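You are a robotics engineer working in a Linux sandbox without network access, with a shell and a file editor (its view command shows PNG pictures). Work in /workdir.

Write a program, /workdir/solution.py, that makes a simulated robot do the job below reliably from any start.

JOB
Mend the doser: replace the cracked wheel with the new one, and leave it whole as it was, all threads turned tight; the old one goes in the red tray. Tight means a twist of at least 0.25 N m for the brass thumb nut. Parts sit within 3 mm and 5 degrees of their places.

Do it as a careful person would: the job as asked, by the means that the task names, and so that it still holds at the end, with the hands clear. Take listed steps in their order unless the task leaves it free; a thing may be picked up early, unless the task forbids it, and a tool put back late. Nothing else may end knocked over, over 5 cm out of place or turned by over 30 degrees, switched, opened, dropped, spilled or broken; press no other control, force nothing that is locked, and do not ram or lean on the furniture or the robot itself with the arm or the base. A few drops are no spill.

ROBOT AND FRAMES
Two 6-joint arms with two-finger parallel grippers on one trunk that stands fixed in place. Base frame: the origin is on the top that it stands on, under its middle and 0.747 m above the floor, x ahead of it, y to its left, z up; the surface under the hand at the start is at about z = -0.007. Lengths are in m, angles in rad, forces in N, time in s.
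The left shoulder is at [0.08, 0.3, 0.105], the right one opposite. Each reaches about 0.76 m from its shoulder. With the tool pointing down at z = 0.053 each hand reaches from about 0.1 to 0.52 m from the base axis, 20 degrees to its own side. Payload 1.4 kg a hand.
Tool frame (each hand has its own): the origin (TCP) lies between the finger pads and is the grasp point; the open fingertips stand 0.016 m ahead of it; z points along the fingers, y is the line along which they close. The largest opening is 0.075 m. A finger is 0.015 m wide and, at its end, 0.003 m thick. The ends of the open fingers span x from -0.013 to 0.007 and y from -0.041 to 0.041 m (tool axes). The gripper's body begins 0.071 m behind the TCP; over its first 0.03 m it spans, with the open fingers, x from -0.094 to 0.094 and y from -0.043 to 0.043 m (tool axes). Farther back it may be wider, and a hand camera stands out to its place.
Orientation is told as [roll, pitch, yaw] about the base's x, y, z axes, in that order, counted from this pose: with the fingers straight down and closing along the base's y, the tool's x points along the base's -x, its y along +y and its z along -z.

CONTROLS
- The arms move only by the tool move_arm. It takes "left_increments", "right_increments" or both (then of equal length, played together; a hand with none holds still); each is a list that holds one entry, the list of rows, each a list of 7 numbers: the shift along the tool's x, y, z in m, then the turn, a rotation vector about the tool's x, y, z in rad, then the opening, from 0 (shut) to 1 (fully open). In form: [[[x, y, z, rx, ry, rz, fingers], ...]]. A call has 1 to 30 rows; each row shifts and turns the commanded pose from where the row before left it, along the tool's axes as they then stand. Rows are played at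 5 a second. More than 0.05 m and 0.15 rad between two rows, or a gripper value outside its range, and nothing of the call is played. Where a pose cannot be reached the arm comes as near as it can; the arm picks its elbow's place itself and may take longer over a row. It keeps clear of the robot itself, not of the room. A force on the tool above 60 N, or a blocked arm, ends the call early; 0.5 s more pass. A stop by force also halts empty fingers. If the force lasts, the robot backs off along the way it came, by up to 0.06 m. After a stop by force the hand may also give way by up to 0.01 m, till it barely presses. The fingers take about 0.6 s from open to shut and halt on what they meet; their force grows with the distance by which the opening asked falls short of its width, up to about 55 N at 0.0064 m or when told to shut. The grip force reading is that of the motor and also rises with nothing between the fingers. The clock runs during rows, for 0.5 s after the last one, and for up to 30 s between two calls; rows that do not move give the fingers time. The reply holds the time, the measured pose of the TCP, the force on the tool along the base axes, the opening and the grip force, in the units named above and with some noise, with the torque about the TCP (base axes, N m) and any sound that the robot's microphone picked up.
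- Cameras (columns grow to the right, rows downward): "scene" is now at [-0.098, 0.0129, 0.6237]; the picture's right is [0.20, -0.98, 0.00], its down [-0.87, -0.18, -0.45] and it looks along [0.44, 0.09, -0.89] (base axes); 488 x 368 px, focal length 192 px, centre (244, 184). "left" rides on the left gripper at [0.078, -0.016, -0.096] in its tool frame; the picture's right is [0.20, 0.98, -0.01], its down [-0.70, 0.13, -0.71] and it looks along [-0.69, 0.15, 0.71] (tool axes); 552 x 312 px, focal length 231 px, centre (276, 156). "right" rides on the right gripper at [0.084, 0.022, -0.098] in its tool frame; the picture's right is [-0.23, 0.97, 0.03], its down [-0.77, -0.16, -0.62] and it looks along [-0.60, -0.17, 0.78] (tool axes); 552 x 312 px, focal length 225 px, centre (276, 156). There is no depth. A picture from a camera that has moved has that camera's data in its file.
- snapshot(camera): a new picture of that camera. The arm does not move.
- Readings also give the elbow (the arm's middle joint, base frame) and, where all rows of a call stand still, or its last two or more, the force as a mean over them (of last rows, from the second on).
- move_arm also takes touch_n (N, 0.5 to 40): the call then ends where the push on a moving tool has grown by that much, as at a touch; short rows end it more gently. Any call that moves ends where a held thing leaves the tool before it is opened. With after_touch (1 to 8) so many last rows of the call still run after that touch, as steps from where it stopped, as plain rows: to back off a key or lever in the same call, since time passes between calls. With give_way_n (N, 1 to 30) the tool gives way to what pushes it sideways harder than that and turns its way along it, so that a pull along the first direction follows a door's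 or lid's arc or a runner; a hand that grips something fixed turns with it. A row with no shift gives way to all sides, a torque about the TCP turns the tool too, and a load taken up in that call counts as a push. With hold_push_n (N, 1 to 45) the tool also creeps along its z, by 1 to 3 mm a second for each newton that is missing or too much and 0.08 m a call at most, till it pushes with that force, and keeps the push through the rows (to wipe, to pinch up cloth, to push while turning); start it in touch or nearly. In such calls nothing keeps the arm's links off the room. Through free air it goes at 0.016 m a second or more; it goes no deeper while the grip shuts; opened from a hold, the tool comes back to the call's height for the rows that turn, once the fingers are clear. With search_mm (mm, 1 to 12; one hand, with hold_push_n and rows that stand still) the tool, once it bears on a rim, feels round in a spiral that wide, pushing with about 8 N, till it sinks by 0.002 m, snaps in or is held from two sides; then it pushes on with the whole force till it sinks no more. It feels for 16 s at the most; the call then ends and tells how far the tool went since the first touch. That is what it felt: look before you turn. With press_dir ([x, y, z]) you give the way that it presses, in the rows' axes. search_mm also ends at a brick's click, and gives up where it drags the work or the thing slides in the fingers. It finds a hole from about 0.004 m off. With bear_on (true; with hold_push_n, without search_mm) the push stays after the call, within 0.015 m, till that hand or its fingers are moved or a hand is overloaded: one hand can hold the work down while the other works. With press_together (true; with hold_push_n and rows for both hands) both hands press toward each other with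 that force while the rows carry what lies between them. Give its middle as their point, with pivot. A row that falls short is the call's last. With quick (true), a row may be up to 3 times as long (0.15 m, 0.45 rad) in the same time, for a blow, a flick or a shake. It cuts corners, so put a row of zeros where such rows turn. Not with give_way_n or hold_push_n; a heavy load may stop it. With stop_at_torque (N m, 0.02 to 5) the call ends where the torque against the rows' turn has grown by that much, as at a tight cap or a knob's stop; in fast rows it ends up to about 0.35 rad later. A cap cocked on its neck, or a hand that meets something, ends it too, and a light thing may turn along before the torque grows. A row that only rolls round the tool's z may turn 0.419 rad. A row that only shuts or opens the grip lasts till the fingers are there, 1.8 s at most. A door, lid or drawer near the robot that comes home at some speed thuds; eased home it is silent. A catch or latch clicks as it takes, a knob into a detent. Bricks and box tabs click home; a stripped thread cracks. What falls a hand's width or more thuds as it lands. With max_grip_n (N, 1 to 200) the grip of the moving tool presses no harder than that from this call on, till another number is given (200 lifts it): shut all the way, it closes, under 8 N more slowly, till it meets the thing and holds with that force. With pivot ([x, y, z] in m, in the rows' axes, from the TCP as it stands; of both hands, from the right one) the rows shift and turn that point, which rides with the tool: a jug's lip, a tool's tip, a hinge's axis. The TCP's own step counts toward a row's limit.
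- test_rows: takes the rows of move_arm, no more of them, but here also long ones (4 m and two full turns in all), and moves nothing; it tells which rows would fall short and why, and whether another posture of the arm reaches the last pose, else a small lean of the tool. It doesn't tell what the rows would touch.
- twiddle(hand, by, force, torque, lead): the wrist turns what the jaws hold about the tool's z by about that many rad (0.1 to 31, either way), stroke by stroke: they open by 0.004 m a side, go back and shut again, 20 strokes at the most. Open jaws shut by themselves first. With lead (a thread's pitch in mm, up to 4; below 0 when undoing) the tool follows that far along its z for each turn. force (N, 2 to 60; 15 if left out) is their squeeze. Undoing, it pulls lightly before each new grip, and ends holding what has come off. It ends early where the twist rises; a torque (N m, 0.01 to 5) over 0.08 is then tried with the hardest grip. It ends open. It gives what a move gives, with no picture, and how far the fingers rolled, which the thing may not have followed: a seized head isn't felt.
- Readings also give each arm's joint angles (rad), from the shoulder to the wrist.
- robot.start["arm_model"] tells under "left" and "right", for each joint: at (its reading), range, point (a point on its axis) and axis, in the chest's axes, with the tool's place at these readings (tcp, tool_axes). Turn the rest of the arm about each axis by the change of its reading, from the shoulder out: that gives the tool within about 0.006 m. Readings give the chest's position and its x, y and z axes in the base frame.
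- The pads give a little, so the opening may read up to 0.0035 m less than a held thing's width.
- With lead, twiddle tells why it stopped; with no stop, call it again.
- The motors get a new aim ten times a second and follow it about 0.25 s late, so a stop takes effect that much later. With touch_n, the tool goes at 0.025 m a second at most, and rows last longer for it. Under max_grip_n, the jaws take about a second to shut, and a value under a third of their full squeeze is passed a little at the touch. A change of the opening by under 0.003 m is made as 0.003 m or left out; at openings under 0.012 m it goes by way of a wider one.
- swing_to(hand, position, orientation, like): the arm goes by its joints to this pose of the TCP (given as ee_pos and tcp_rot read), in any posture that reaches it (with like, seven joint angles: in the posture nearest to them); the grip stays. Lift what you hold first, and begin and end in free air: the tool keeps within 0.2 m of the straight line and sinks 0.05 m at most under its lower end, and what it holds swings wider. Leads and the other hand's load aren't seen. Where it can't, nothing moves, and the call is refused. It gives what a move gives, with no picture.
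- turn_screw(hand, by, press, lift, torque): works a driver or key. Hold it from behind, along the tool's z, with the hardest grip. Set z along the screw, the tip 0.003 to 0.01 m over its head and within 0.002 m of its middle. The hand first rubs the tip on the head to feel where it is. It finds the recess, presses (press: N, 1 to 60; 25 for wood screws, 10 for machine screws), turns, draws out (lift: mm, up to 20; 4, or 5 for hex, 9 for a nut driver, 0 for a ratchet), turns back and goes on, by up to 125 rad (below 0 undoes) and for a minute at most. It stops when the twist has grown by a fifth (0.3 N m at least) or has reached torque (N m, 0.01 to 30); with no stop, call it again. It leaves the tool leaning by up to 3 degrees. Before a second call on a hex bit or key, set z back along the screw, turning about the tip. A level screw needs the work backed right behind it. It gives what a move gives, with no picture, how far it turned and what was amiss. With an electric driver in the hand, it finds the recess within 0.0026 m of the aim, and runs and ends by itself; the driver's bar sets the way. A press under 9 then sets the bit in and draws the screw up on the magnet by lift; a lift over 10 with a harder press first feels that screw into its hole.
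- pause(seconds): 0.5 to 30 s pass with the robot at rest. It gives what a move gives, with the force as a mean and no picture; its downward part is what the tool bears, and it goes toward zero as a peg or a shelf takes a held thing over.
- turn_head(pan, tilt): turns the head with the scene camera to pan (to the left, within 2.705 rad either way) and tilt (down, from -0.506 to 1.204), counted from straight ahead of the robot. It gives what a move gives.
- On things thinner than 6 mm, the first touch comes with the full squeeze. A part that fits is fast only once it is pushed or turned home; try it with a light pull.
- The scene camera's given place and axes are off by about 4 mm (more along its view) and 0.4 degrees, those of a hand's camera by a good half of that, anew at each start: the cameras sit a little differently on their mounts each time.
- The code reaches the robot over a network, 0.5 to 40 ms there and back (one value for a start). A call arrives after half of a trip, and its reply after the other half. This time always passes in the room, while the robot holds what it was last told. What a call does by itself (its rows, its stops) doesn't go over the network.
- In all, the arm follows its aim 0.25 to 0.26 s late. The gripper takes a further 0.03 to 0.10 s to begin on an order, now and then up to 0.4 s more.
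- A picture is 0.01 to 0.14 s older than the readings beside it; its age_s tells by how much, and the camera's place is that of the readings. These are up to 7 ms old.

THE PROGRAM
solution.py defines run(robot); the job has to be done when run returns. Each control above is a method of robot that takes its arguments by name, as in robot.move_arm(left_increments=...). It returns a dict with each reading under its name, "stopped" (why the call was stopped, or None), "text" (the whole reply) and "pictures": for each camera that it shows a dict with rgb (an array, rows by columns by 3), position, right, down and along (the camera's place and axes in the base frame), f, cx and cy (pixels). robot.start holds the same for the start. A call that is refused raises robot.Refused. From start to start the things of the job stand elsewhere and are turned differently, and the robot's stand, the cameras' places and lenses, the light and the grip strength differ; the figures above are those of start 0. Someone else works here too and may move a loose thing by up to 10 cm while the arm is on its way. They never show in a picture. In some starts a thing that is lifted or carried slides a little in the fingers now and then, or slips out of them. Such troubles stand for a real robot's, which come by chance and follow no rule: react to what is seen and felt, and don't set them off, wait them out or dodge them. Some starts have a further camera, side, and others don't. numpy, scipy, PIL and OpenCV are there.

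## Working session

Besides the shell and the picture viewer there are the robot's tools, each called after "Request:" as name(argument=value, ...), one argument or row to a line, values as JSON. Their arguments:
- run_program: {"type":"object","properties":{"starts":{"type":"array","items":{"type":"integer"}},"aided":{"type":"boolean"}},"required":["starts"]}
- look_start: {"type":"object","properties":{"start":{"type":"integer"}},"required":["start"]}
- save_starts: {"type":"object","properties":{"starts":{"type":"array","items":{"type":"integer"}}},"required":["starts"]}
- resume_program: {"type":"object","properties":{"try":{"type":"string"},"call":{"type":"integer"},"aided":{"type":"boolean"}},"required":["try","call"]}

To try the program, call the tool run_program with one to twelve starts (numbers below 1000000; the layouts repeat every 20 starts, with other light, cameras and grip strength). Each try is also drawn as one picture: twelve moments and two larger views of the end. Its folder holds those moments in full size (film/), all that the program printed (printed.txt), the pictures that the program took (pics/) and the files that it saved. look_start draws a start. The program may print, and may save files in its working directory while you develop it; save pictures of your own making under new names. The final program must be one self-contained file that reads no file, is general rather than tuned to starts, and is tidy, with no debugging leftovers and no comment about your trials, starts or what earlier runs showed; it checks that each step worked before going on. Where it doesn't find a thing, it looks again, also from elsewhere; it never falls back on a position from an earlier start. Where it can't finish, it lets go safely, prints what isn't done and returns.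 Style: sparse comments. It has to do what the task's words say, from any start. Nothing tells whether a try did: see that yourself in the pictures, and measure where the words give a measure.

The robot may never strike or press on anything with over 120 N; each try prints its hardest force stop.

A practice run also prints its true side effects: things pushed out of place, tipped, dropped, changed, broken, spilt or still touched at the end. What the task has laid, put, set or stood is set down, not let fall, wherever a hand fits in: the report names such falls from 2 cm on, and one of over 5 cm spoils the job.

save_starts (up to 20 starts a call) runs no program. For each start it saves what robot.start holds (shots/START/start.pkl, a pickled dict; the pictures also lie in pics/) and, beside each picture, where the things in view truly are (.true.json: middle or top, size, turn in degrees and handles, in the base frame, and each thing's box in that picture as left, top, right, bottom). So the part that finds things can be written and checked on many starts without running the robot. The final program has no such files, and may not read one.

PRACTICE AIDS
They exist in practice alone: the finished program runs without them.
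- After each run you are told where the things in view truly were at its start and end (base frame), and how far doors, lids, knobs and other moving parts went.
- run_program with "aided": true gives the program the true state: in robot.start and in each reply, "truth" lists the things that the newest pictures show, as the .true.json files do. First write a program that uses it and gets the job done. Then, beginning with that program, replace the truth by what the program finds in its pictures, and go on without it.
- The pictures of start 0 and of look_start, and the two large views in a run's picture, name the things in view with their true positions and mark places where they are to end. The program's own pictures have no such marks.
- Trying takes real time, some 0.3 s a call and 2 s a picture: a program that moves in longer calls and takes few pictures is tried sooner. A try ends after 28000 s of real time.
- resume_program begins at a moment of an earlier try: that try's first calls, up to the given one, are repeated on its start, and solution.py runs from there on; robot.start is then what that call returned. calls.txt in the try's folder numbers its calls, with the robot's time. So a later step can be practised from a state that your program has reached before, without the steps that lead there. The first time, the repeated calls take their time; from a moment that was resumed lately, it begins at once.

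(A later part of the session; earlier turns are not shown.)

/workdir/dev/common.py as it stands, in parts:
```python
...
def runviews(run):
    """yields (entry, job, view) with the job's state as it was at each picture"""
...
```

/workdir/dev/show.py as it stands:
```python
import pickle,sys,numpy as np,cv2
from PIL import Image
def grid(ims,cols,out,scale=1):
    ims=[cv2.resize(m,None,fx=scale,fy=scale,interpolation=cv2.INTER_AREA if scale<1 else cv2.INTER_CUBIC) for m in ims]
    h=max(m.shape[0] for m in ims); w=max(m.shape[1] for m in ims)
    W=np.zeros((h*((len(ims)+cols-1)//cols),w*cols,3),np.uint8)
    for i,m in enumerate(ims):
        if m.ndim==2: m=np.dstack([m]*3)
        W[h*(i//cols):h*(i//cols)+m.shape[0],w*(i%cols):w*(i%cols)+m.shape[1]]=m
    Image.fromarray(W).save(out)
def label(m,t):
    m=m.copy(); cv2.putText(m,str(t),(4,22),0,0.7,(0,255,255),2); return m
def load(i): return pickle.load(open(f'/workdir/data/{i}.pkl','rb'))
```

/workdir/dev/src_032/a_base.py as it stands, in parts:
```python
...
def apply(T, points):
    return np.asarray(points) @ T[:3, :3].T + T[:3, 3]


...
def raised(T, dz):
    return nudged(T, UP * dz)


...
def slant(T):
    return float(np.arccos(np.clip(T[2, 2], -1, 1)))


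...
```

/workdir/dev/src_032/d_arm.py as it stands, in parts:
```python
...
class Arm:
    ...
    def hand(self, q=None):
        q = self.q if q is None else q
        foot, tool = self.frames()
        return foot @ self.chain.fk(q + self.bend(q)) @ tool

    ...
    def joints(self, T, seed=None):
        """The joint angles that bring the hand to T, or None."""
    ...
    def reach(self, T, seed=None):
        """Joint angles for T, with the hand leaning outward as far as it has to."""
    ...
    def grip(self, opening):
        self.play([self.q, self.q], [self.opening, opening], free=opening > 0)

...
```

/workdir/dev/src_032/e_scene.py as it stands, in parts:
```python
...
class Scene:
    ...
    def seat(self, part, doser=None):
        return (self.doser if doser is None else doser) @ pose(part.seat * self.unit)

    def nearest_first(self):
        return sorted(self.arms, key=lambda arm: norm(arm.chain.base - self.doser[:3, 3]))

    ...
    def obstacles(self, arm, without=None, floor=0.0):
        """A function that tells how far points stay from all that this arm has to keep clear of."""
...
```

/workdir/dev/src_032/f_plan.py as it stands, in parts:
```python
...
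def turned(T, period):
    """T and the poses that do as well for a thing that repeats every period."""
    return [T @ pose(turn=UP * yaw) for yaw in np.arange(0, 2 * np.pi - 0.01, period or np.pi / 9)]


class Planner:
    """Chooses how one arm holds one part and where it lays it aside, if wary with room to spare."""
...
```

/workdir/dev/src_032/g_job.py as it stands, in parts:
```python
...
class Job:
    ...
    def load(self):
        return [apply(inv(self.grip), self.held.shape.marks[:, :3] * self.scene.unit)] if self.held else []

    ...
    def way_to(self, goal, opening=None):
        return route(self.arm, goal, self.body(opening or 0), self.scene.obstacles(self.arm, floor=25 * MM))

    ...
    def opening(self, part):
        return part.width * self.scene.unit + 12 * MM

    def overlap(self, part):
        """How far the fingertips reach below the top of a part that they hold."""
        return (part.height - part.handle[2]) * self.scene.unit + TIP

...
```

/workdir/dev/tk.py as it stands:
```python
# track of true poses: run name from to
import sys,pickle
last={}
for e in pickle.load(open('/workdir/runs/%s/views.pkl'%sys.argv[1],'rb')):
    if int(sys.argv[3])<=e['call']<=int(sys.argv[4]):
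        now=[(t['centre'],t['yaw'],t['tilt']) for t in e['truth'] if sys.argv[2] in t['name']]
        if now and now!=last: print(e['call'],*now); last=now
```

```bash
cd /workdir; cat src/c_shapes.py src/e_scene.py
```

```text
FINGER_BACK = [(6.9, 2.7, 16.1), (7.6, 7.5, -12.4), (6.6, 24.5, -51.4), (6.6, 25.4, -61)]
FINGER_FACE = [(5.7, 0.3, 16.8), (-6.7, -0.3, 12.7), (-55, 2.5, -42)]
FINGER_ROOT = [(7, 0, -64), (7, 26, -64), (-76, 0, -66), (-76, 26, -66)]
PALM = [(x, y, z) for x in (-94, 9) for y in (-48, 48) for z in (-62, -104)]
TIP, WIDEST = 16 * MM, 75 * MM
STUD_Y, STUD_TOP, SPINDLE_TOP, HOPPER_X = 74, 88, 101.2, 39.8


def finger_shape(width, eye):
    """The fingers' outline in the tool's axes."""
    marks = []
    for side in (-1, 1):
        lines = [polyline(FINGER_BACK, [10, 14, 4]), polyline([(6, 0.9, 16.6), (6.6, 2.1, 16.3)], [3])]
        if width / 2 - side * eye[1] > 3 * MM:
            lines.append(polyline(FINGER_FACE, [3, 16]))
        marks.append((np.vstack(lines) + [0, width / 2 / MM, 0, 0, 0, 0]) * [1, side, 1, 1, side, 1])
    return Shape(marks) * MM


def hand_hulls(width):
    """The gripper as convex bodies in the tool's axes."""
    knee = [FINGER_BACK[1], (7.6, 0, -12.4), (-29, 0, -12.4), (-29, 7.5, -12.4)]
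    pieces = [FINGER_BACK[:1] + FINGER_FACE[:2] + knee, knee + FINGER_BACK[2:] + FINGER_ROOT]
    fingers = [(np.array(p) * MM + [0, width / 2, 0]) * [1, side, 1] for p in pieces for side in (-1, 1)]
    return fingers + [np.array(PALM) * MM]


def diamond(z, density=1):
    """The outline of the housing and its cover, counter-clockwise."""
    middle, end = 59, 13.7
    a = np.arcsin((middle - end) / STUD_Y)
    flank = polyline([middle * direction(a) + [0, 0, z], end * direction(a) + [0, STUD_Y, z]], [11 * density])
    half = np.vstack([circle(0, 0, z, middle, 16 * density, (-a, a)), flank, flank * [-1, 1, 1, 1, -1, 1],
                      circle(0, STUD_Y, z, end, 7 * density, (a, np.pi - a))])
    return np.vstack([half, half * [-1, -1, 1, -1, -1, 1]])


def rounded_box(z, x, y, corner):
    x, y = x - corner, y - corner
    quarter = np.vstack([polyline([(x + corner, 0, z), (x + corner, y, z)], [7]),
                         circle(x, y, z, corner, 2, (0, np.pi / 2)),
                         polyline([(x, y + corner, z), (0, y + corner, z)], [7])])
    return np.vstack([quarter * [a, b, 1, a, b, 1] for a in (-1, 1) for b in (-1, 1)])


STUD = Shape([circle(0, 0, STUD_TOP, 1.6, 4)], [(0, 0, 3, 71, 85)])
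SPINDLE = Shape([circle(0, 0, SPINDLE_TOP, 2.8, 8)], blocks=[(0, 0, 4, 54, 99)])
HOUSING = Shape(
    [polyline([(x, y * 92.3, 4.3) for x, y in ((-55.2, -1), (-55.2, 1), (64.8, 1), (64.8, -1), (-55.2, -1))],
              [28, 18, 28, 18]),
     diamond(42.6), diamond(65.7), circle(0, 0, 65.5, 51.2, 60), circle(-37, 0, 54, 9.6, 14)],
    blocks=[(0, STUD_Y * k, 59 - 45.3 * abs(k), 42.6, 65.5) for k in np.linspace(-1, 1, 9)]
    + [(0, y, 10, 4, 43) for y in (-62, 62)])
WHEEL = Shape(
    [circle(0, 0, 11, 50, 56), circle(0, 0, 0, 50, 40), circle(0, 0, 30.6, 11.15, 22), circle(0, 0, 30.6, 4.7, 12)]
    + [circle(*(37 * direction(k * np.pi / 3))[:2], 11, 9.5, 14) for k in range(6)],
    [(0, 0, 11.15, 11, 30.6), (0, 0, 50, 0, 11)])
COVER = Shape(
    [circle(0, 0, 4.5, 11.8, 20), circle(HOPPER_X, 0, 51.9, 18.4, 32), circle(HOPPER_X, 0, 47.85, 19.45, 16),
     circle(HOPPER_X, 0, 24.8, 18.8, 20)],
    [(HOPPER_X, 0, 18.8, 24.8, 47.85)], [(HOPPER_X, 0, 18.4, 47.85, 51.9)],
    [diamond(4.5, 2), diamond(0, 2) * [1, 1, 1, -1, -1, 1]])
NUT = Shape([circle(0, 0, 14.6, 11.75, 32), circle(0, 0, 5.45, 11.85, 22), circle(0, 0, 14.6, 2.9, 10)],
            [(0, 0, 11.85, 5.45, 14.6)])
KNOB = Shape([circle(0, 0, 23.2, 12.25, 32), circle(0, 0, 19.35, 14.75, 32), circle(0, 0, 0.1, 14.75, 32)],
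             [(0, 0, 15.1, 1, 18.4)], [(0, 0, 12.25, 18.4, 23.2), (0, 0, 13.4, 18.4, 21.3)])
TRAY = Shape([rounded_box(24, 79.7, 74.7, 12), rounded_box(0.5, 77, 72, 10)],
             blocks=[(x, y, 55, 0, 25) for x in (-22, 22) for y in (-17, 17)]
             + [(x, y, 22, 0, 25) for x in (-56, 56) for y in (-51, 51)])


# ---------------------------------------------------------------- finding things

CELL = 5 * MM
TINTS = {
    "orange": lambda red, yellow, light: (red > 0.33) & (red < 1.2) & (yellow > 0.1),
    "red": lambda red, yellow, light: (red > 0.4) & (yellow < 0.7 * red),
    "yellow": lambda red, yellow, light: (yellow > 0.6) & (yellow > 1.5 * red) & (red > -0.05),
    "brown": lambda red, yellow, light: (red > 0.15) & (red < 0.95) & (yellow > 0.12) & (yellow < 0.3 + red),
    "brass": lambda red, yellow, light: (yellow > 0.22) | (red > 0.4),
    "black": lambda red, yellow, light: light < 0.55,
}


def tinted(view, tint, points):
    rgb = view.image[view.pixels(view.project(points))].clip(0)
    r, g, b = np.moveaxis(np.log(rgb + 12), -1, 0)
    light = rgb.max(axis=-1) / np.median(view.image[::4, ::4][view.free[::4, ::4]].max(axis=1))
    return TINTS[tint](r - g, g - b, light) & view.shows(points)


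def smooth_regions(view, points):
    """For each point, the number of the picture's edgeless region that it lies in (or 0), and its colour."""
    image = np.log(cv2.GaussianBlur(view.image, (0, 0), 1.3) + 25)
    slope = np.sqrt(sum((d ** 2).sum(axis=2) for d in np.gradient(image, axis=(0, 1))))
    smooth = (slope < 0.012 + 1.5 * np.median(slope[view.free])) & view.free
    pixels = view.pixels(view.project(points))
    return ndimage.label(ndimage.binary_erosion(smooth, np.ones((3, 3))))[0][pixels], image[pixels]


def depth_in(cells):
    return ndimage.distance_transform_edt(cells) * CELL


def level_grid(middle, reach, pitch, z):
    steps = np.arange(-reach, reach, pitch)
    return np.stack(np.meshgrid(middle[0] + steps, middle[1] + steps, [z], indexing="ij"), -1)[:, :, 0]


def loose(xy=0.0, z=0.0, tilt=0.0, yaw=0.0):
    return np.diag([xy, xy, z, tilt, tilt, yaw])


def joined(*spreads):
    return np.linalg.cholesky(sum(s @ s.T for s in spreads) + 1e-12 * np.eye(6))


class Thing:
    """Has a patch (x, z, radius) of one tint, and looks the same every period of yaw (0: any yaw)."""

    def __init__(self, name, shape, tint, patch, period):
        self.name, self.shape, self.tint, self.period = name, shape, tint, period
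        self.patch = np.array(patch, float)
        self.radius, self.height = np.hypot(*shape.marks[:, :2].T).max(), shape.marks[:, 2].max()
        self.T, self.seated, self.proof = None, False, 0.42 if shape is COVER else 0.6


class Part(Thing):
    """A part of the doser, gripped at handle (x, z, width), that goes over a pin (y, top) down to z."""

    def __init__(self, name, shape, tint, patch, period, handle, pin, z):
        super().__init__(name, shape, tint, patch, period)
        self.handle, self.width = np.array([handle[0], 0, handle[1]]), handle[2]
        self.seat, self.depth, self.seated = np.array([0, pin[0], z]), pin[1] - z, True


class Scene:
    """Where things are. Every sighting of the doser also refines the arms' errors."""

    def __init__(self, arms):
        self.arms, self.records = arms, []
        self.doser, self.unit, self.table = None, 1.04 * MM, -5 * MM
        self.basis = block_diag(np.diag([0.1, 0.1, 6 * MM, 1, 0.04]), *[Arm.SPREAD] * len(arms))
        self.x, self.doubt = np.zeros(len(self.basis)), self.basis
        self.old, self.new = [
            Part(name, WHEEL, tint, (0, 11, 50), np.pi / 3, (0, 29.5, 22.3), (0, SPINDLE_TOP), 53.9)
            for name, tint in (("cracked wheel", "brown"), ("new wheel", "yellow"))]
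        self.cover = Part("cover", COVER, "orange", (HOPPER_X, 52, 19), 2 * np.pi, (HOPPER_X, 38, 37.6),
                          (0, SPINDLE_TOP), 65.7)
        self.nuts = [Part(f"{which} thumb nut", NUT, "brass", (0, 11, 13), 0, (0, 18, 23.7), (y, STUD_TOP), 70.2)
                     for which, y in (("left", STUD_Y), ("right", -STUD_Y))]
        self.knob = Part("knob", KNOB, "black", (0, 12, 18), 0, (0, 18.5, 30), (0, SPINDLE_TOP), 86.6)
        self.tray = Thing("red tray", TRAY, "red", (0, 12, 85), np.pi)
        self.parts, self.new.seated = [self.old, self.new, self.cover, *self.nuts, self.knob], False
        self.ground, self.tone = level_grid((0.25, 0), 0.8, CELL, self.table), None
        self.votes = self.room = self.heights = np.zeros(self.ground.shape[:2])

    def size(self, thing):
        return MM if thing is self.tray else self.unit

    def seat(self, part, doser=None):
        return (self.doser if doser is None else doser) @ pose(part.seat * self.unit)

    def nearest_first(self):
        return sorted(self.arms, key=lambda arm: norm(arm.chain.base - self.doser[:3, 3]))

    def lying(self, without=None):
        return [t for t in [self.tray, *self.parts] if t is not without and t.T is not None and not t.seated]

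    def standing(self, without=None):
        """The shapes and poses of the doser and of the things on the table."""
        things = [(thing.shape * self.size(thing), thing.T) for thing in self.lying(without)]
        return [(self.assembly(without) * self.unit, self.doser), *things]

    def obstacles(self, arm, without=None, floor=0.0):
        """A function that tells how far points stay from all that this arm has to keep clear of."""
        # The robot keeps off its trunk by its readings, so the trunk also counts where they put it.
        q = arm.reach(tool_pose((0.08, 0.25 * arm.chain.base[1], 0.03), arm.bearing(UP)))
        dx, dy = (arm.hand(q) - arm.chain.fk(q))[:2, 3]
        posts = [(0, 0, 0.04, 0.065), (-0.01, 0, 0.7, 0.05), (dx, dy, 0.045, 0.07), (dx - 0.01, dy, 0.7, 0.04)]
        for other in self.arms:
            x, y = other.chain.base[:2]
            posts += [(x, y, 0.2, 0.05)] + [(x, y + dy, 0.065, 0.05) for dy in (-0.08, -0.04, 0.04, 0.08)]
            if other is not arm:
                posts += [(*p, 0.6, 0.11) for p in np.linspace((x, y), other.hand(other.rest)[:2, 3], 3)[1:]]
        for shape, T in self.standing(without):
            if T is self.tray.T:
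                posts += [(*p, 6 * MM) for p in apply(T, shape.marks[shape.marks[:, 2] > 0.01, :3])]
            else:
                posts += list(np.c_[apply(T, shape.solids[:, [0, 1, 4]]), shape.solids[:, 2]])
        posts, heights = np.array(posts), self.table + np.maximum(self.heights, floor)

        def clearance(points):
            x, y, top, radius = posts.T
            beside = np.hypot(points[:, :1] - x, points[:, 1:2] - y) - radius
            i, j, _ = ((points - self.ground[0, 0]) / CELL).round().astype(int).clip(0, len(heights) - 1).T
            return min(np.maximum(beside, points[:, 2:] - top).min(), (points[:, 2] - heights[i, j]).min())

        return clearance

    def map_table(self, views):
        """Finds the bare table and, from what covers it behind the doser, how high the leaflet may stand."""
        self.ground[..., 2] = self.table
        x, y, _ = np.moveaxis(apply(inv(self.doser), self.ground) / self.unit, -1, 0)
        off_plate = np.maximum(abs(x - 5) - 60, abs(y) - 92)
        ring, regions = (off_plate > 8) & (off_plate < 35), [smooth_regions(view, self.ground) for view in views]
        if self.tone is None:
            self.tone = np.median(np.vstack([colours[ring & (labels > 0)] for labels, colours in regions]), axis=0)
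        for view, (labels, colours) in zip(views, regions):
            near = view.shows(self.ground) & (np.linalg.norm(self.ground - view.T[:3, 3], axis=-1) < 0.6)
            cast = colours - self.tone
            alike = near & (np.ptp(cast, axis=-1) < 0.12) & (abs(cast.mean(axis=-1)) < 0.5)
            sizes, agreeing = [np.bincount(labels[cells], minlength=labels.max() + 1) for cells in (near, alike)]
            table = (agreeing > 0.6 * sizes) & (sizes > 600)
            self.votes = self.votes + (table[labels] & (labels > 0) & alike) - 0.24 * near
        labels = ndimage.label(ndimage.binary_opening((self.votes > 0) & (off_plate > 0), iterations=2))[0]
        bare = np.isin(labels, labels[ring & (labels > 0)])
        for thing in self.lying():
            bare |= self.distances(thing.T[:3, 3]) < thing.radius * self.size(thing) + 0.015
        core = depth_in(~bare & (x > 92)) > 0.04
        depth = 0.04 + depth_in(core) - depth_in(~core)
        self.room, self.heights = depth_in(bare), np.minimum(0.1 + 2 * depth, 0.3) * (depth > -0.015)

    def distances(self, point):
        return np.linalg.norm(self.ground[..., :2] - point[:2], axis=-1)

    def assembly(self, without=None):
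        """The doser's shape with the parts that are on it."""
        on = [part for part in self.parts if part.seated and part is not without]
        shape = HOUSING
        for part in [self.cover, *self.nuts, self.knob]:
            if part in on:
                shape += part.shape.at(*part.seat)
            elif part is not self.cover:
                shape += SPINDLE if part is self.knob else STUD.at(0, part.seat[1], 0)
        if self.old in on or self.new in on:
            shape += Shape([circle(0, 0, 84.5, 11.15, 22)], [(0, 0, 11.15, 70, 84.5), (0, 0, 49, 54, 64.5)])
        return shape

    def columns(self, arm):
        return 5 + len(Arm.USUAL) * self.arms.index(arm) + np.arange(len(Arm.USUAL))

    def rates(self, view, origin):
        rates = np.zeros((6, len(self.x)))
        rates[2, 2] = 1
        rates[:, self.columns(view.arm)] = -shifted(view.arm.hand_rates(view.q), view.arm.hand(view.q)[:3, 3], origin)
        return rates

    def doser_rates(self, view):
        rates = self.rates(view, self.doser[:3, 3])
        rates[[0, 1, 5], [0, 1, 3]] = 1
        rates[:3, 4] = apply(view.arm.hand(view.q), view.arm.mount[:3, 3]) - self.doser[:3, 3]
        return rates

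    def jitter(self, view, origin):
        return shifted(loose(0.5 * MM, 0.4 * MM, 0.0025, 0.0025), view.hand[:3, 3], origin)

    def spread(self, view, origin):
        """How far off a thing that stands at a known place may appear."""
        return joined(self.rates(view, origin) @ self.doubt, self.jitter(view, origin))

    def learn(self, sighting):
        view = sighting.view
        if self.doser is None:
            self.doser = self.first = pose([*sighting.T[:2, 3], self.table], UP * heading(sighting.T[:3, 0]))
        jitter = self.jitter(view, sighting.T[:3, 3])
        weight = np.linalg.inv(2 * np.linalg.inv(sighting.information + np.eye(6)) + jitter @ jitter.T)
        self.records.append(Record(view.arm, view.q, inv(view.T) @ sighting.T, self.unit, weight))
        for _ in range(3):
            H, b = np.eye(len(self.x)), -self.x
            for record in self.records:
                seen = record.seen.copy()
                seen[:3, 3] *= self.unit / record.unit
                miss = gap(self.doser, record.arm.hand(record.q) @ record.arm.mount @ seen)
                J, weight = self.doser_rates(record) @ self.basis, record.weight
                if sum(other.arm is record.arm for other in self.records) > 3:
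                    weight = weight / (1 + miss @ weight @ miss / 30)
                H, b = H + J.T @ weight @ J, b + J.T @ weight @ miss
            self.x = self.x + np.linalg.solve(H, b)
            values = self.basis @ self.x
            self.doser = nudged(self.first, values[:3], UP * values[3])
            self.table, self.unit = self.doser[2, 3], 1.04 * MM * np.exp(values[4])
            for arm in self.arms:
                arm.errors = Arm.USUAL + values[self.columns(arm)]
        self.doubt = self.basis @ np.linalg.cholesky(np.linalg.inv(H))

    def sight_doser(self, view, others=(), without=None, slack=2.0):
        spread = joined(self.doser_rates(view) @ self.doubt, slack * self.jitter(view, self.doser[:3, 3]))
        seen = locate(view, self.assembly(without) * self.unit, self.doser, spread, others)
        return seen if seen.support > 0.45 and seen.count > 70 else None

    def patches(self, view, part, middle, reach, count):
        """The places where the picture has most nearly the part's patch of colour."""
        z, radius = part.patch[1:] * self.size(part)
        grid = level_grid(middle, reach, radius / 6, self.table + z)
        patch = tinted(view, part.tint, grid).astype(np.float32)
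        worth = cv2.blur(patch, (11, 11)) - 1.2 * cv2.blur(patch, (25, 25))
        peaks = np.argwhere((worth == ndimage.maximum_filter(worth, 9)) & (worth > 0.2))
        places = []
        for i, j in sorted(peaks, key=lambda at: -worth[tuple(at)]):
            if all(norm(grid[i, j] - place) > radius for place in places):
                places.append(grid[i, j])
        return places[:count]

    def search(self, view, part, middle, reach, count=3, others=()):
        """Sightings of a part that stands on the table anywhere within reach of middle."""
        shape, (x, z, radius) = part.shape * self.size(part), part.patch * self.size(part)
        shape, found = shape.at(-x, 0, -z), []
        for place in self.patches(view, part, middle, reach, count):
            spread, ray = self.spread(view, place), place - view.T[:3, 3]
            spread[:3] = np.outer(ray / ray[2], spread[2])
            spread = joined(spread, loose(1.5 * MM + radius / 10, yaw=0.07 * (part.period > 0)))
            guesses = [pose(place, UP * yaw) for yaw in np.arange(0, max(part.period, 0.1), np.pi / 12)]
            tries = [(*best, guess) for guess in guesses for best in scan(view, shape, guess, spread, others, 3, 2500)]
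            tries.sort(key=lambda entry: -entry[0])
            fits = [Sighting(view, shape, guess, spread, others, start, (6, 5, 4, 3, 3, 2, 2))
                    for _, start, guess in tries[:6]]
            if fits:
                found.append(max(fits, key=lambda fit: fit.score))
                found[-1].T = found[-1].T @ pose([-x, 0, -z])
        return sorted(found, key=lambda fit: -fit.score)
```

```bash
cd /workdir/dev; python tk.py 033_start209 "right thumb nut" 420 471; ls ../runs/033_start209* | head -30; cat ../runs/033_start209/printed.txt; tail -60 ../runs/033_start209/log.txt | cut -c1-220 | grep -v spot | tail -30
```

```text
calls.txt
film
film.png
log.txt
pics
printed.txt
solution.py
states.pkl
views.pkl
Trouble: the right arm was stopped: stopped in row 8 (right hand): the held thing left the tool; the commanded pose is now the measured one.
Trouble: there is no clear way for the hand.
Trouble: there is no clear way for the hand.
Trouble: there is no clear way for the hand.
Trouble: there is no clear way for the hand.
Stopped: five tries with the right thumb nut came to nothing.
Not done: screw tight the right thumb nut; put on the knob.
calls 471 pics 72 clock 674.7 real 764
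  [395 557s] closed 24.2 [ 0.5 0.6 -0.7 0.6 0.6 2677.6]
  [396 561s] TEXT ['stopped in row 10 (right hand): the torque grew by the amount asked; the commanded pose is now the measured one']
  [396 561s] turned [-1.3 0.5 -0.8] 0.0 F[-3.9 -5.1 -0.2] T[ 41. -1. -27.] w23.4
  [399 565s] settle [ 1.1 0.5 0.6 0.1 -5. 0.2]
  [400 565s] settle [-0. 0.9 -0. 2.7 1.7 0.2]
  [401 566s] closed 24.2 [ 1.3 0.1 0.4 -4.7 -6.1 2674.6]
  [403 568s] twist 230.0 [ 0.4 0.5 -0.3] F[-2.7 -3.6 -0.3] T[-24. 4. 23.] w24.2
  [405 570s] twist 320.0 [-0.1 0.2 -0.5] F[-2.3 -3.3 0.2] T[-34. 12. 32.] w24.2
  [407 572s] twist 380.0 [-0.1 0.5 -0.2] F[-1.5 -3.9 0.2] T[-20. 15. 38.] w24.2
  [409 573s] twist 310.0 [-1.1 0.9 -0.4] F[-3.2 -5.5 0. ] T[12. -3. 31.] w23.8
  [411 575s] twist 320.0 [-1.6 0.7 -0.7] F[-3.3 -4.8 0.6] T[-20. 24. 32.] w23.8
  [413 577s] twist 380.0 [-1.7 1. -0.7] F[-3.3 -3.3 0.7] T[-27. 22. 38.] w23.4
  [415 579s] twist 470.0 [-1.5 1.7 -0.5] F[-2.7 -4.5 0.2] T[-26. 32. 47.] w23.4
  [417 580s] twist 580.0 [-1.7 1.4 -0.8] F[-3.7 -3.9 -0.9] T[-28. 27. 58.] w23.8
  [420 583s] off seat 0.71/213/1.8 0.79/63/0.4 [ 0. -0.1 0.2 3. 2.8 -0. ] 0.9
  [420 583s] === step 8 screw_on right thumb nut
  [422 586s] lying 0.90/63/0.5 [-1.6 0.2 -0.1 -0.2 0.1 0.7]
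  [423 588s] settle [-1.1 -0.3 -0.8 0.4 4.4 4.1]
  [424 589s] settle [-0.9 -0.8 -0.9 -3.9 0.8 -1.5]
  [425 590s] settle [ 0.9 0.8 0.5 2.6 -1.1 3.2]
  [426 590s] settle [-0.6 -0.3 -0.8 -1.6 0.1 2.9]
  [427 592s] closed 24.2 [ 0.5 0.1 0.7 1. 0.1 -2.9]
  [429 593s] held 0.76/32/0.4 0.80/32/0.5 0.76/32/0.4 [ 0. -0.1 0.1 -5.7 1.9 -0. ]
  [429 593s] cost 0.6
  [430 596s] TEXT ['stopped in row 8 (right hand): the held thing left the tool; the commanded pose is now the measured one']
  [430 596s] TROUBLE Traceback (most recent call last): File "solution.py", line 1571, in attempt return step(part) File "solution.py", line 1542, in screw_on seat = self.take_nut(nut, -self.ROLL) if nut.seated else self
  [443 618s] TROUBLE Traceback (most recent call last): File "solution.py", line 1571, in attempt return step(part) File "solution.py", line 1542, in screw_on seat = self.take_nut(nut, -self.ROLL) if nut.seated else self
  [452 634s] TROUBLE Traceback (most recent call last): File "solution.py", line 1571, in attempt return step(part) File "solution.py", line 1542, in screw_on seat = self.take_nut(nut, -self.ROLL) if nut.seated else self
  [461 651s] TROUBLE Traceback (most recent call last): File "solution.py", line 1571, in attempt return step(part) File "solution.py", line 1542, in screw_on seat = self.take_nut(nut, -self.ROLL) if nut.seated else self
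  [470 668s] TROUBLE Traceback (most recent call last): File "solution.py", line 1571, in attempt return step(part) File "solution.py", line 1542, in screw_on seat = self.take_nut(nut, -self.ROLL) if nut.seated else self
```

```bash
cd /workdir/dev; cat tk.py; cat tail.py; cat common.py; cat ../build.sh; grep TROUBLE ../runs/033_start209/log.txt | tail -1 | cut -c1-1500; ls ../runs/033_start209/pics | tail -40
```

```text
# track of true poses: run name from to
import sys,pickle
last={}
for e in pickle.load(open('/workdir/runs/%s/views.pkl'%sys.argv[1],'rb')):
    if int(sys.argv[3])<=e['call']<=int(sys.argv[4]):
        now=[(t['centre'],t['yaw'],t['tilt']) for t in e['truth'] if sys.argv[2] in t['name']]
        if now and now!=last: print(e['call'],*now); last=now


# ---- development harness
import pickle, time, traceback
np.set_printoptions(precision=1, suppress=True, linewidth=220)
DEV = dict(calls=0, truth={}, reply={}, clock=0, job=None, views=[], pics=0)
LOG = open('log.txt', 'w')
def note(tag, *args):
    out = []; seen = None
    for a in args:
        if isinstance(a, Sighting): seen = a; out.append('%.2f/%d/%.1f' % (a.support, a.count, getattr(a, 'surprise', 0)))
        elif isinstance(a, Arm): out.append('F%s T%s w%.1f' % (a.force, a.torque * 100, a.width * 1e3))
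        elif isinstance(a, np.ndarray) and a.shape == (4, 4): out.append(str(gap(a, seen.T) * 1e3) if seen else '-')
        elif isinstance(a, (np.ndarray, float)): out.append(str(np.round(a * 1e3, 1)))
        else: out.append(str(a))
    print('  [%d %.0fs]' % (DEV['calls'], DEV['clock']), tag, ' '.join(' '.join(out).split()), file=LOG, flush=True)
class Spy:
    def __init__(s, robot): s._r = robot; s.start = robot.start; s.Refused = robot.Refused
    def __getattr__(s, name):
        def call(**kw):
            r = getattr(s._r, name)(**kw); DEV['calls'] += 1; DEV['clock'] = r.get('clock', DEV['clock'])
            if name != 'snapshot':
                extra = [l for l in r['text'].split('\n') if l and not l.startswith(('left_', 'right_', 'chest', 'head', 'clock')) and 'joints allow' not in l]
                if extra: note('TEXT', str(extra)[:300])
            else: DEV['truth'] = [t for t in r.get('truth', []) if 'centre' in t]; DEV['pics'] += 1
            return r
        return call
_look = Arm.look
def look(self):
    v = _look(self); job = DEV['job']; sc = job.scene
    DEV['views'].append(dict(call=DEV['calls'], side=self.side, png=cv2.imencode('.png', v.rgb)[1], f=v.f, c=v.centre + 0.5, q=v.q, w=v.width_read, truth=DEV['truth'], state=state(job, False)))
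    return v
Arm.look = look
def state(job, full=True):
    sc = job.scene
    s = dict(arms=[{k: copy.copy(v) for k, v in a.__dict__.items() if k not in ('robot', 'chain', 'first_view')} for a in job.arms],
             scene={k: copy.copy(getattr(sc, k, None)) for k in ('doser', 'first', 'unit', 'table', 'x', 'doubt') + (('ground', 'room', 'votes', 'heights', 'tone') if full else ())},
             things=[{k: copy.copy(v) for k, v in t.__dict__.items() if k != 'shape'} for t in sc.parts + [sc.tray]], arm=job.arms.index(job.arm or job.arms[0]),
             held=None if job.held is None else sc.parts.index(job.held), job={k: copy.copy(v) for k, v in job.__dict__.items() if k not in ('arms', 'arm', 'scene', 'held', 'troubles')})
    if full: s['records'] = [(job.arms.index(r.arm), *r[1:]) for r in sc.records]
    return s
def restore(job, s):
    sc = job.scene
    for a, d in zip(job.arms, s['arms']): a.__dict__.update(d)
    sc.__dict__.update(s['scene']); job.__dict__.update(s['job']); job.arm = job.arms[s['arm']]
    for t, d in zip(sc.parts + [sc.tray], s['things']): t.__dict__.update({k: v for k, v in d.items() if k in ('T', 'seated', 'seat', 'turn')})
    job.held = None if s['held'] is None else sc.parts[s['held']]
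    sc.records = [Record(job.arms[r[0]], *r[1:]) for r in s.get('records', [])]
_run, _Job = run, Job
def run(robot):
    states = {}; t0 = time.time()
    class DevJob(_Job):
        def __init__(s, r): super().__init__(r); DEV['job'] = s; s.k = RESUME[1] if RESUME else 0
        def survey(s):
            if not RESUME: return super().survey()
            restore(s, pickle.load(open('/workdir/runs/%s/states.pkl' % RESUME[0], 'rb'))[RESUME[1]])
            if 'experiment' in globals(): experiment(s); raise SystemError('experiment over')
        def steps(s): return super().steps()[RESUME[1] if RESUME else 0:LAST]
        def attempt(s, step, part):
            states[s.k] = state(s); note('=== step', s.k, step.__name__, part.name); s.k += 1
            super().attempt(step, part)
    globals()['Job'] = DevJob
    try: _run(Spy(robot))
    except Exception as e:
        note('EXC', traceback.format_exc()); print('CRASH:', repr(e))
    finally:
        print('calls', DEV['calls'], 'pics', DEV['pics'], 'clock', DEV['clock'], 'real %.0f' % (time.time() - t0))
        pickle.dump(states, open('states.pkl', 'wb')); pickle.dump(DEV['views'], open('views.pkl', 'wb'))
import sys,pickle,time
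sys.path.insert(0,'/workdir/dev')
from show import *
import glob
for f in sorted(glob.glob('/workdir/src/*.py')): exec(compile(open(f).read(),f,'exec'))
np.set_printoptions(precision=2,suppress=True,linewidth=200)
def toolT(r,side): return pose(r[side+'_ee_pos'],Rotation.from_euler('xyz',r[side+'_tcp_rot']).as_rotvec())@np.diag([-1.,1,-1,1])
def camT(p): return pose(p['position'],Rotation.from_matrix(np.array([p['right'],p['down'],p['along']]).T).as_rotvec())
def mkview(pic,tool,mount,w):
    v=View(pic,tool@mount); v.blank_out([apply(tool,h) for h in hand_hulls(w)]); v.tool=tool; return v
def draw(v,items,S=2,im=None):
    if im is None:
        im=cv2.resize(v.rgb,None,fx=S,fy=S,interpolation=cv2.INTER_CUBIC)
        cn=cv2.findContours(cv2.resize(v.free.astype(np.uint8),None,fx=S,fy=S),cv2.RETR_LIST,cv2.CHAIN_APPROX_NONE)[0]; cv2.drawContours(im,cn,-1,(90,90,255),1)
    for P,col in items:
        for u in v.project(P):
            x,y=((u+0.5)*S).round().astype(int)
            if 1<=x<im.shape[1]-1 and 1<=y<im.shape[0]-1: im[y-1:y+1,x-1:x+1]=col
    return im
def about(point,origin,shift,turn):
    B=np.diag([shift]*3+[turn]*3); B[:3,3:]=np.cross(np.eye(3),origin-point).T*turn; return B
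def mounts(i,d):
    X=pickle.load(open('/workdir/dev/mount.pkl','rb'))
    return {s:nudged(inv(toolT(d['start'],s))@camT(d['start']['pictures'][s]),X[2*i+k,:3],X[2*i+k,3:]) for k,s in enumerate(('left','right'))}
def truthdoser(t):
    c=t['doser cover']; s=(c['size'][0]+c['size'][1]+c['size'][2]+t['new wheel']['size'][0]+t['new wheel']['size'][1])/(0.174+0.1176+0.052+0.0987+0.1)
    z=np.mean([t['new wheel']['foot_top_z'][0],t['red tray']['foot_top_z'][0],c['foot_top_z'][0]-0.0657*s,c['foot_top_z'][1]-0.1176*s])
    return pose([*np.mean([t[k]['centre'][:2] for k in('cracked wheel','black doser knob')],0),z],UP*np.radians(c['yaw']+90)),s
def replay(i):
    d=load(i)
    class R: start=d['start']
    arms={s:Arm(R,s) for s in('left','right')}; views=[]
    for s in arms: views.append(HandView(d['start']['pictures'][s],arms[s])); views[-1].tag='start'
    for e in d['log']:
        a=arms[e['side']]; a.read(e['last'],np.sign(e['dq'])); views.append(HandView(e['pic'],a)); views[-1].tag=e['tag']
    return d,arms,views
def cached(i):
    d,arms,views=replay(i); c=pickle.load(open(f'/workdir/data/c{i}.pkl','rb')); sc=Scene(list(arms.values()))
    for k,a in arms.items(): a.mount,a.errors=c['mounts'][k],c['errors'][k]
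    sc.doser,sc.unit,sc.doubt=c['doser'],c['unit'],c['doubt']; sc.table=sc.doser[2,3]
    for v in views: v.place()
    return d,arms,views,sc
def runviews(run):
    """yields (entry, job, view) with the job's state as it was at each picture"""
    import re
    run=glob.glob('/workdir/runs/'+run)[0]; i=int(re.search(r'start(\d+)',run)[1])%20; d=load(i)
    class R: start=d['start']; Refused=Exception
    job=Job(R); src=open('/workdir/dev/tail.py').read(); exec(src[src.index('def restore'):src.index('def run(')],globals())
    for e in pickle.load(open(run+'/views.pkl','rb')):
        restore(job,e['state']); a=job.arms[e['side']=='right']
        yield e,job,HandView(dict(rgb=cv2.imdecode(e['png'],1),f=e['f'],cx=e['c'][0],cy=e['c'][1]),a)
def crop(v,items,at,S=3,w=300,h=260):
    im=draw(v,items,S=S); c=v.project(at)*S
    x,y=int(np.clip(c[0]-w/2,0,im.shape[1]-w)),int(np.clip(c[1]-h/2,0,im.shape[0]-h)); return im[y:y+h,x:x+w]
def note(*a): pass
#!/bin/bash
# build.sh [RESUME-tuple] [LAST] [extra file]
cd /workdir; { cat src/*.py dev/tail.py; echo "RESUME=${1:-None}; LAST=${2:-None}"; [ -n "$3" ] && cat "$3"; } > solution.py; python -m py_compile solution.py
  [470 668s] TROUBLE Traceback (most recent call last): File "solution.py", line 1571, in attempt return step(part) File "solution.py", line 1542, in screw_on seat = self.take_nut(nut, -self.ROLL) if nut.seated else self.slide_on(nut, 0, nut.depth, nut.depth - 6) ~~~~~~~~~~~~~^^^^^^^^^^^^^^^^^^^^^^^^^^^^^^^^^^ File "solution.py", line 1416, in slide_on T = self.fetch(part, turned(self.scene.seat(part), period)) File "solution.py", line 1356, in fetch self.take(part, goals) ~~~~~~~~~^^^^^^^^^^^^^ File "solution.py", line 1351, in take self.pick_up(part, goals) ~~~~~~~~~~~~^^^^^^^^^^^^^ File "solution.py", line 1328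, in pick_up self.travel(arm.reach(raised(part.T @ grip, self.overlap(part) + 20 * MM)), self.opening(part) + 8 * MM) ~~~~~~~~~~~^^^^^^^^^^^^^^^^^^^^^^^^^^^^^^^^^^^^^^^^^^^^^^^^^^^^^^^^^^^^^^^^^^^^^^^^^^^^^^^^^^^^^^^^^^^^^ File "solution.py", line 1251, in travel raise Failed("there is no clear way for the hand") <run_path>.Failed: there is no clear way for the hand
468_right.json
468_right.png
475_right.json
475_right.png
479_right.json
479_right.png
481_right.json
481_right.png
483_right.json
483_right.png
485_right.json
485_right.png
487_right.json
487_right.png
490_right.json
490_right.png
493_right.json
493_right.png
495_right.json
495_right.png
497_right.json
497_right.png
499_right.json
499_right.png
502_right.json
502_right.png
504_right.json
504_right.png
506_right.json
506_right.png
509_right.json
509_right.png
512_right.json
512_right.png
514_right.json
514_right.png
516_right.json
516_right.png
518_right.json
518_right.png
```

View /workdir/runs/033_start209/film.png

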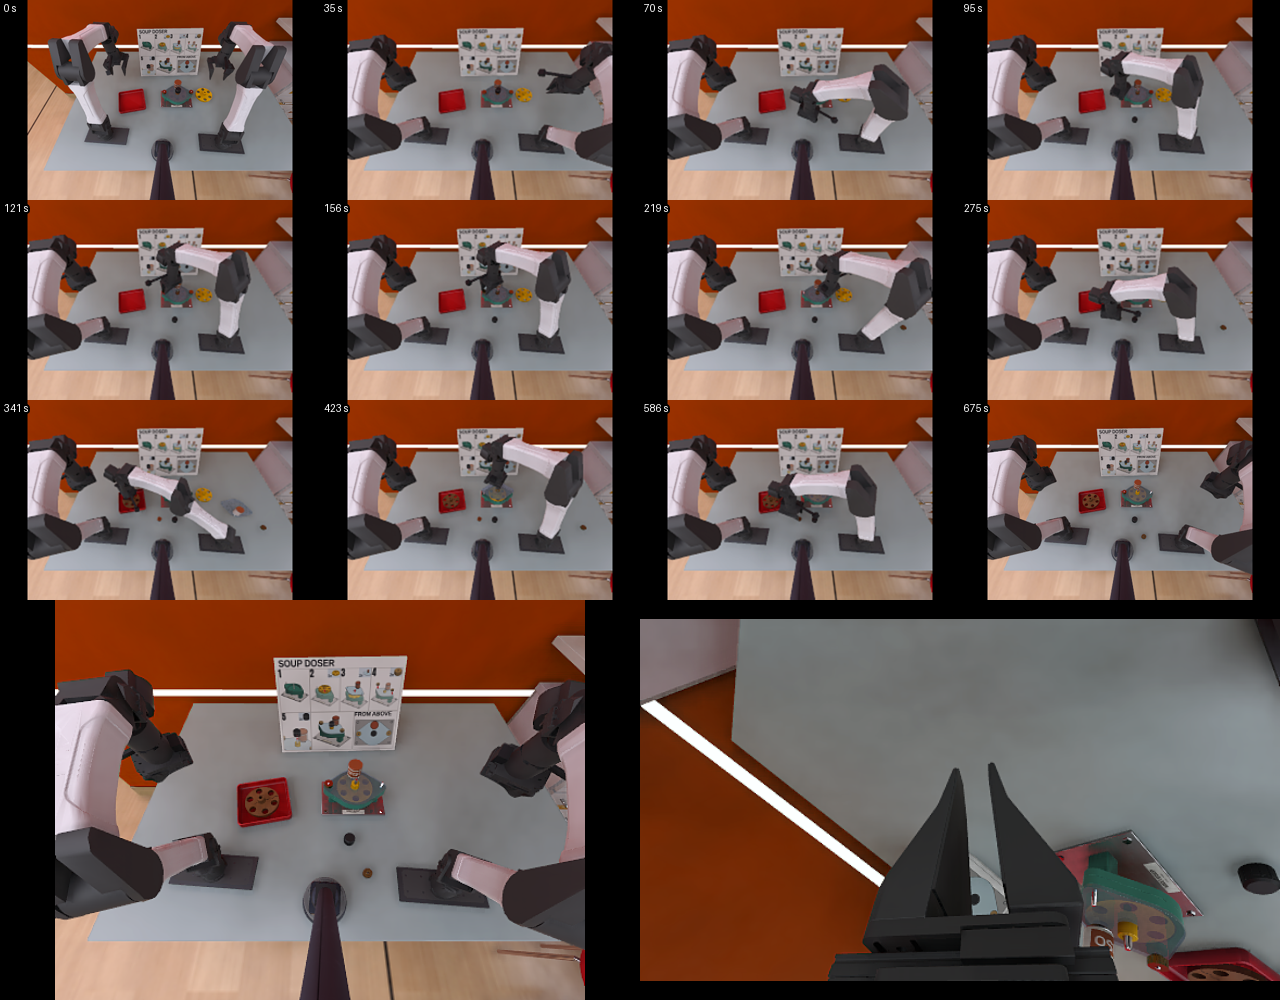

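```bash
cd /workdir/dev; export OMP_NUM_THREADS=1 OPENBLAS_NUM_THREADS=1; python tk.py 033_start209 nut 420 471; cat > t11.py <<'E'
from common import *
st=pickle.load(open('/workdir/runs/033_start209/states.pkl','rb'))[8]
for e,job,v in runviews('033_start209'):
    pass
sc=job.scene
for k in ('ground','room','votes','heights','tone'): setattr(sc,k,st['scene'][k])
arm=job.arm; nut=sc.nuts[1]
print(nut.T[:3,3], arm.q, arm.hand()[:3,3], sc.knob.T[:3,3], sc.doser[:3,3])
goals=turned(sc.seat(nut),0)
for aims,a,wary in product((goals,()),sc.nearest_first(),(True,False)):
    g=Planner(sc,a,nut,wary).grip(nut.T,aims)
    print(bool(aims),a.side,wary, None if g is None else (a.joints(nut.T@g), slant(nut.T@g@np.diag([1,-1,-1,1]))))
    if g is not None and a is arm:
        goal=arm.reach(raised(nut.T@g,job.overlap(nut)+0.02))
        body=job.body(job.opening(nut)+0.008); cl=sc.obstacles(arm,floor=0.025)
        T=arm.hand(goal)
        q=goal
        for lift in np.arange(0,0.28,0.012):
            try: q=arm.reach(raised(T,lift),q)
            except Failed: print('no reach'); break
            print('  %.3f'%lift, q, '%.1f'%(1e3*cl(apply(arm.hand(q),body))))
        print(job.way_to(goal,job.opening(nut)+0.008))
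E
python t11.py
```

```text
420 ([0.306, 0.008, 0.075], 169.0, 0) ([0.168, 0.027, 0.001], -77.0, 0)
429 ([0.306, 0.008, 0.075], 169.0, 0) ([0.167, 0.026, 0.011], -77.0, 1)
[ 0.09 -0.11 -0.01] [1.14 0.52 1.06 1.46 1.53 1.42] [0.2  0.07 0.14] [ 0.17 -0.06 -0.01] [ 0.32 -0.07 -0.01]
True right True (array([ 1.38, -0.12,  2.38,  0.79,  1.53,  0.84]), 0.0)
  0.000 [ 1.37 -0.17  2.28  0.93  1.53  0.84] 5.7
  0.012 [ 1.37 -0.19  2.24  0.99  1.53  0.83] 7.3
  0.024 [ 1.37 -0.2   2.2   1.04  1.53  0.83] 9.6
  0.036 [ 1.37 -0.21  2.16  1.09  1.53  0.83] 16.2
  0.048 [ 1.37 -0.21  2.12  1.14  1.53  0.83] 21.9
  0.060 [ 1.37 -0.22  2.08  1.19  1.53  0.83] 21.9
  0.072 [ 1.37 -0.22  2.03  1.23  1.53  0.83] 21.9
  0.084 [ 1.37 -0.22  1.98  1.28  1.53  0.83] 21.9
  0.096 [ 1.37 -0.21  1.93  1.33  1.53  0.83] 21.9
  0.108 [ 1.37 -0.21  1.88  1.38  1.53  0.83] 21.9
  0.120 [ 1.37 -0.2   1.82  1.42  1.53  0.83] 21.9
  0.132 [ 1.37 -0.19  1.77  1.47  1.53  0.83] 21.9
  0.144 [ 1.36 -0.22  1.74  1.48  1.53  0.82] 24.1
  0.156 [ 1.35 -0.27  1.72  1.47  1.52  0.82] 27.9
  0.168 [ 1.35 -0.31  1.7   1.47  1.52  0.81] 30.8
  0.180 [ 1.35 -0.32  1.66  1.49  1.51  0.81] 32.3
  0.192 [ 1.34 -0.35  1.64  1.48  1.5   0.81] 35.6
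  0.204 [ 1.33 -0.4   1.62  1.46  1.49  0.8 ] 39.3
  0.216 [ 1.32 -0.41  1.58  1.47  1.49  0.8 ] 41.2
  0.228 [ 1.32 -0.41  1.54  1.47  1.48  0.8 ] 41.2
  0.240 [ 1.31 -0.42  1.5   1.48  1.47  0.79] 41.0
  0.252 [ 1.3  -0.43  1.46  1.48  1.46  0.79] 40.8
  0.264 [ 1.28 -0.47  1.46  1.44  1.44  0.78] 40.5
  0.276 [ 1.27 -0.48  1.43  1.44  1.43  0.78] 40.4
None
True right False (array([ 1.38, -0.12,  2.38,  0.79,  1.53,  0.84]), 0.0)
  0.000 [ 1.37 -0.17  2.28  0.93  1.53  0.84] 5.7
  0.012 [ 1.37 -0.19  2.24  0.99  1.53  0.83] 7.3
  0.024 [ 1.37 -0.2   2.2   1.04  1.53  0.83] 9.6
  0.036 [ 1.37 -0.21  2.16  1.09  1.53  0.83] 16.2
  0.048 [ 1.37 -0.21  2.12  1.14  1.53  0.83] 21.9
  0.060 [ 1.37 -0.22  2.08  1.19  1.53  0.83] 21.9
  0.072 [ 1.37 -0.22  2.03  1.23  1.53  0.83] 21.9
  0.084 [ 1.37 -0.22  1.98  1.28  1.53  0.83] 21.9
  0.096 [ 1.37 -0.21  1.93  1.33  1.53  0.83] 21.9
  0.108 [ 1.37 -0.21  1.88  1.38  1.53  0.83] 21.9
  0.120 [ 1.37 -0.2   1.82  1.42  1.53  0.83] 21.9
  0.132 [ 1.37 -0.19  1.77  1.47  1.53  0.83] 21.9
  0.144 [ 1.36 -0.22  1.74  1.48  1.53  0.82] 24.1
  0.156 [ 1.35 -0.27  1.72  1.47  1.52  0.82] 27.9
  0.168 [ 1.35 -0.31  1.7   1.47  1.52  0.81] 30.8
  0.180 [ 1.35 -0.32  1.66  1.49  1.51  0.81] 32.3
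  0.192 [ 1.34 -0.35  1.64  1.48  1.5   0.81] 35.6
  0.204 [ 1.33 -0.4   1.62  1.46  1.49  0.8 ] 39.3
  0.216 [ 1.32 -0.41  1.58  1.47  1.49  0.8 ] 41.2
  0.228 [ 1.32 -0.41  1.54  1.47  1.48  0.8 ] 41.2
  0.240 [ 1.31 -0.42  1.5   1.48  1.47  0.79] 41.0
  0.252 [ 1.3  -0.43  1.46  1.48  1.46  0.79] 40.8
  0.264 [ 1.28 -0.47  1.46  1.44  1.44  0.78] 40.5
  0.276 [ 1.27 -0.48  1.43  1.44  1.43  0.78] 40.4
None
True left True (array([ 1.38,  0.46,  1.72,  0.78,  1.22, -0.88]), 0.45000000000000007)
True left False (array([ 1.38,  0.46,  1.72,  0.78,  1.22, -0.88]), 0.45000000000000007)
False right True (array([ 1.38, -0.12,  2.38,  0.79,  1.53,  0.84]), 0.0)
  0.000 [ 1.37 -0.17  2.28  0.93  1.53  0.84] 5.7
  0.012 [ 1.37 -0.19  2.24  0.99  1.53  0.83] 7.3
  0.024 [ 1.37 -0.2   2.2   1.04  1.53  0.83] 9.6
  0.036 [ 1.37 -0.21  2.16  1.09  1.53  0.83] 16.2
  0.048 [ 1.37 -0.21  2.12  1.14  1.53  0.83] 21.9
  0.060 [ 1.37 -0.22  2.08  1.19  1.53  0.83] 21.9
  0.072 [ 1.37 -0.22  2.03  1.23  1.53  0.83] 21.9
  0.084 [ 1.37 -0.22  1.98  1.28  1.53  0.83] 21.9
  0.096 [ 1.37 -0.21  1.93  1.33  1.53  0.83] 21.9
  0.108 [ 1.37 -0.21  1.88  1.38  1.53  0.83] 21.9
  0.120 [ 1.37 -0.2   1.82  1.42  1.53  0.83] 21.9
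  0.132 [ 1.37 -0.19  1.77  1.47  1.53  0.83] 21.9
  0.144 [ 1.36 -0.22  1.74  1.48  1.53  0.82] 24.1
  0.156 [ 1.35 -0.27  1.72  1.47  1.52  0.82] 27.9
  0.168 [ 1.35 -0.31  1.7   1.47  1.52  0.81] 30.8
  0.180 [ 1.35 -0.32  1.66  1.49  1.51  0.81] 32.3
  0.192 [ 1.34 -0.35  1.64  1.48  1.5   0.81] 35.6
  0.204 [ 1.33 -0.4   1.62  1.46  1.49  0.8 ] 39.3
  0.216 [ 1.32 -0.41  1.58  1.47  1.49  0.8 ] 41.2
  0.228 [ 1.32 -0.41  1.54  1.47  1.48  0.8 ] 41.2
  0.240 [ 1.31 -0.42  1.5   1.48  1.47  0.79] 41.0
  0.252 [ 1.3  -0.43  1.46  1.48  1.46  0.79] 40.8
  0.264 [ 1.28 -0.47  1.46  1.44  1.44  0.78] 40.5
  0.276 [ 1.27 -0.48  1.43  1.44  1.43  0.78] 40.4
None
False right False (array([ 1.38, -0.12,  2.38,  0.79,  1.53,  0.84]), 0.0)
  0.000 [ 1.37 -0.17  2.28  0.93  1.53  0.84] 5.7
  0.012 [ 1.37 -0.19  2.24  0.99  1.53  0.83] 7.3
  0.024 [ 1.37 -0.2   2.2   1.04  1.53  0.83] 9.6
  0.036 [ 1.37 -0.21  2.16  1.09  1.53  0.83] 16.2
  0.048 [ 1.37 -0.21  2.12  1.14  1.53  0.83] 21.9
  0.060 [ 1.37 -0.22  2.08  1.19  1.53  0.83] 21.9
  0.072 [ 1.37 -0.22  2.03  1.23  1.53  0.83] 21.9
  0.084 [ 1.37 -0.22  1.98  1.28  1.53  0.83] 21.9
  0.096 [ 1.37 -0.21  1.93  1.33  1.53  0.83] 21.9
  0.108 [ 1.37 -0.21  1.88  1.38  1.53  0.83] 21.9
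  0.120 [ 1.37 -0.2   1.82  1.42  1.53  0.83] 21.9
  0.132 [ 1.37 -0.19  1.77  1.47  1.53  0.83] 21.9
  0.144 [ 1.36 -0.22  1.74  1.48  1.53  0.82] 24.1
  0.156 [ 1.35 -0.27  1.72  1.47  1.52  0.82] 27.9
  0.168 [ 1.35 -0.31  1.7   1.47  1.52  0.81] 30.8
  0.180 [ 1.35 -0.32  1.66  1.49  1.51  0.81] 32.3
  0.192 [ 1.34 -0.35  1.64  1.48  1.5   0.81] 35.6
  0.204 [ 1.33 -0.4   1.62  1.46  1.49  0.8 ] 39.3
  0.216 [ 1.32 -0.41  1.58  1.47  1.49  0.8 ] 41.2
  0.228 [ 1.32 -0.41  1.54  1.47  1.48  0.8 ] 41.2
  0.240 [ 1.31 -0.42  1.5   1.48  1.47  0.79] 41.0
  0.252 [ 1.3  -0.43  1.46  1.48  1.46  0.79] 40.8
  0.264 [ 1.28 -0.47  1.46  1.44  1.44  0.78] 40.5
  0.276 [ 1.27 -0.48  1.43  1.44  1.43  0.78] 40.4
None
False left True (array([1.29, 0.52, 1.67, 1.  , 1.44, 1.86]), 0.1500000000000003)
False left False (array([1.35, 0.59, 1.53, 1.11, 1.58, 1.65]), 0.0)
```

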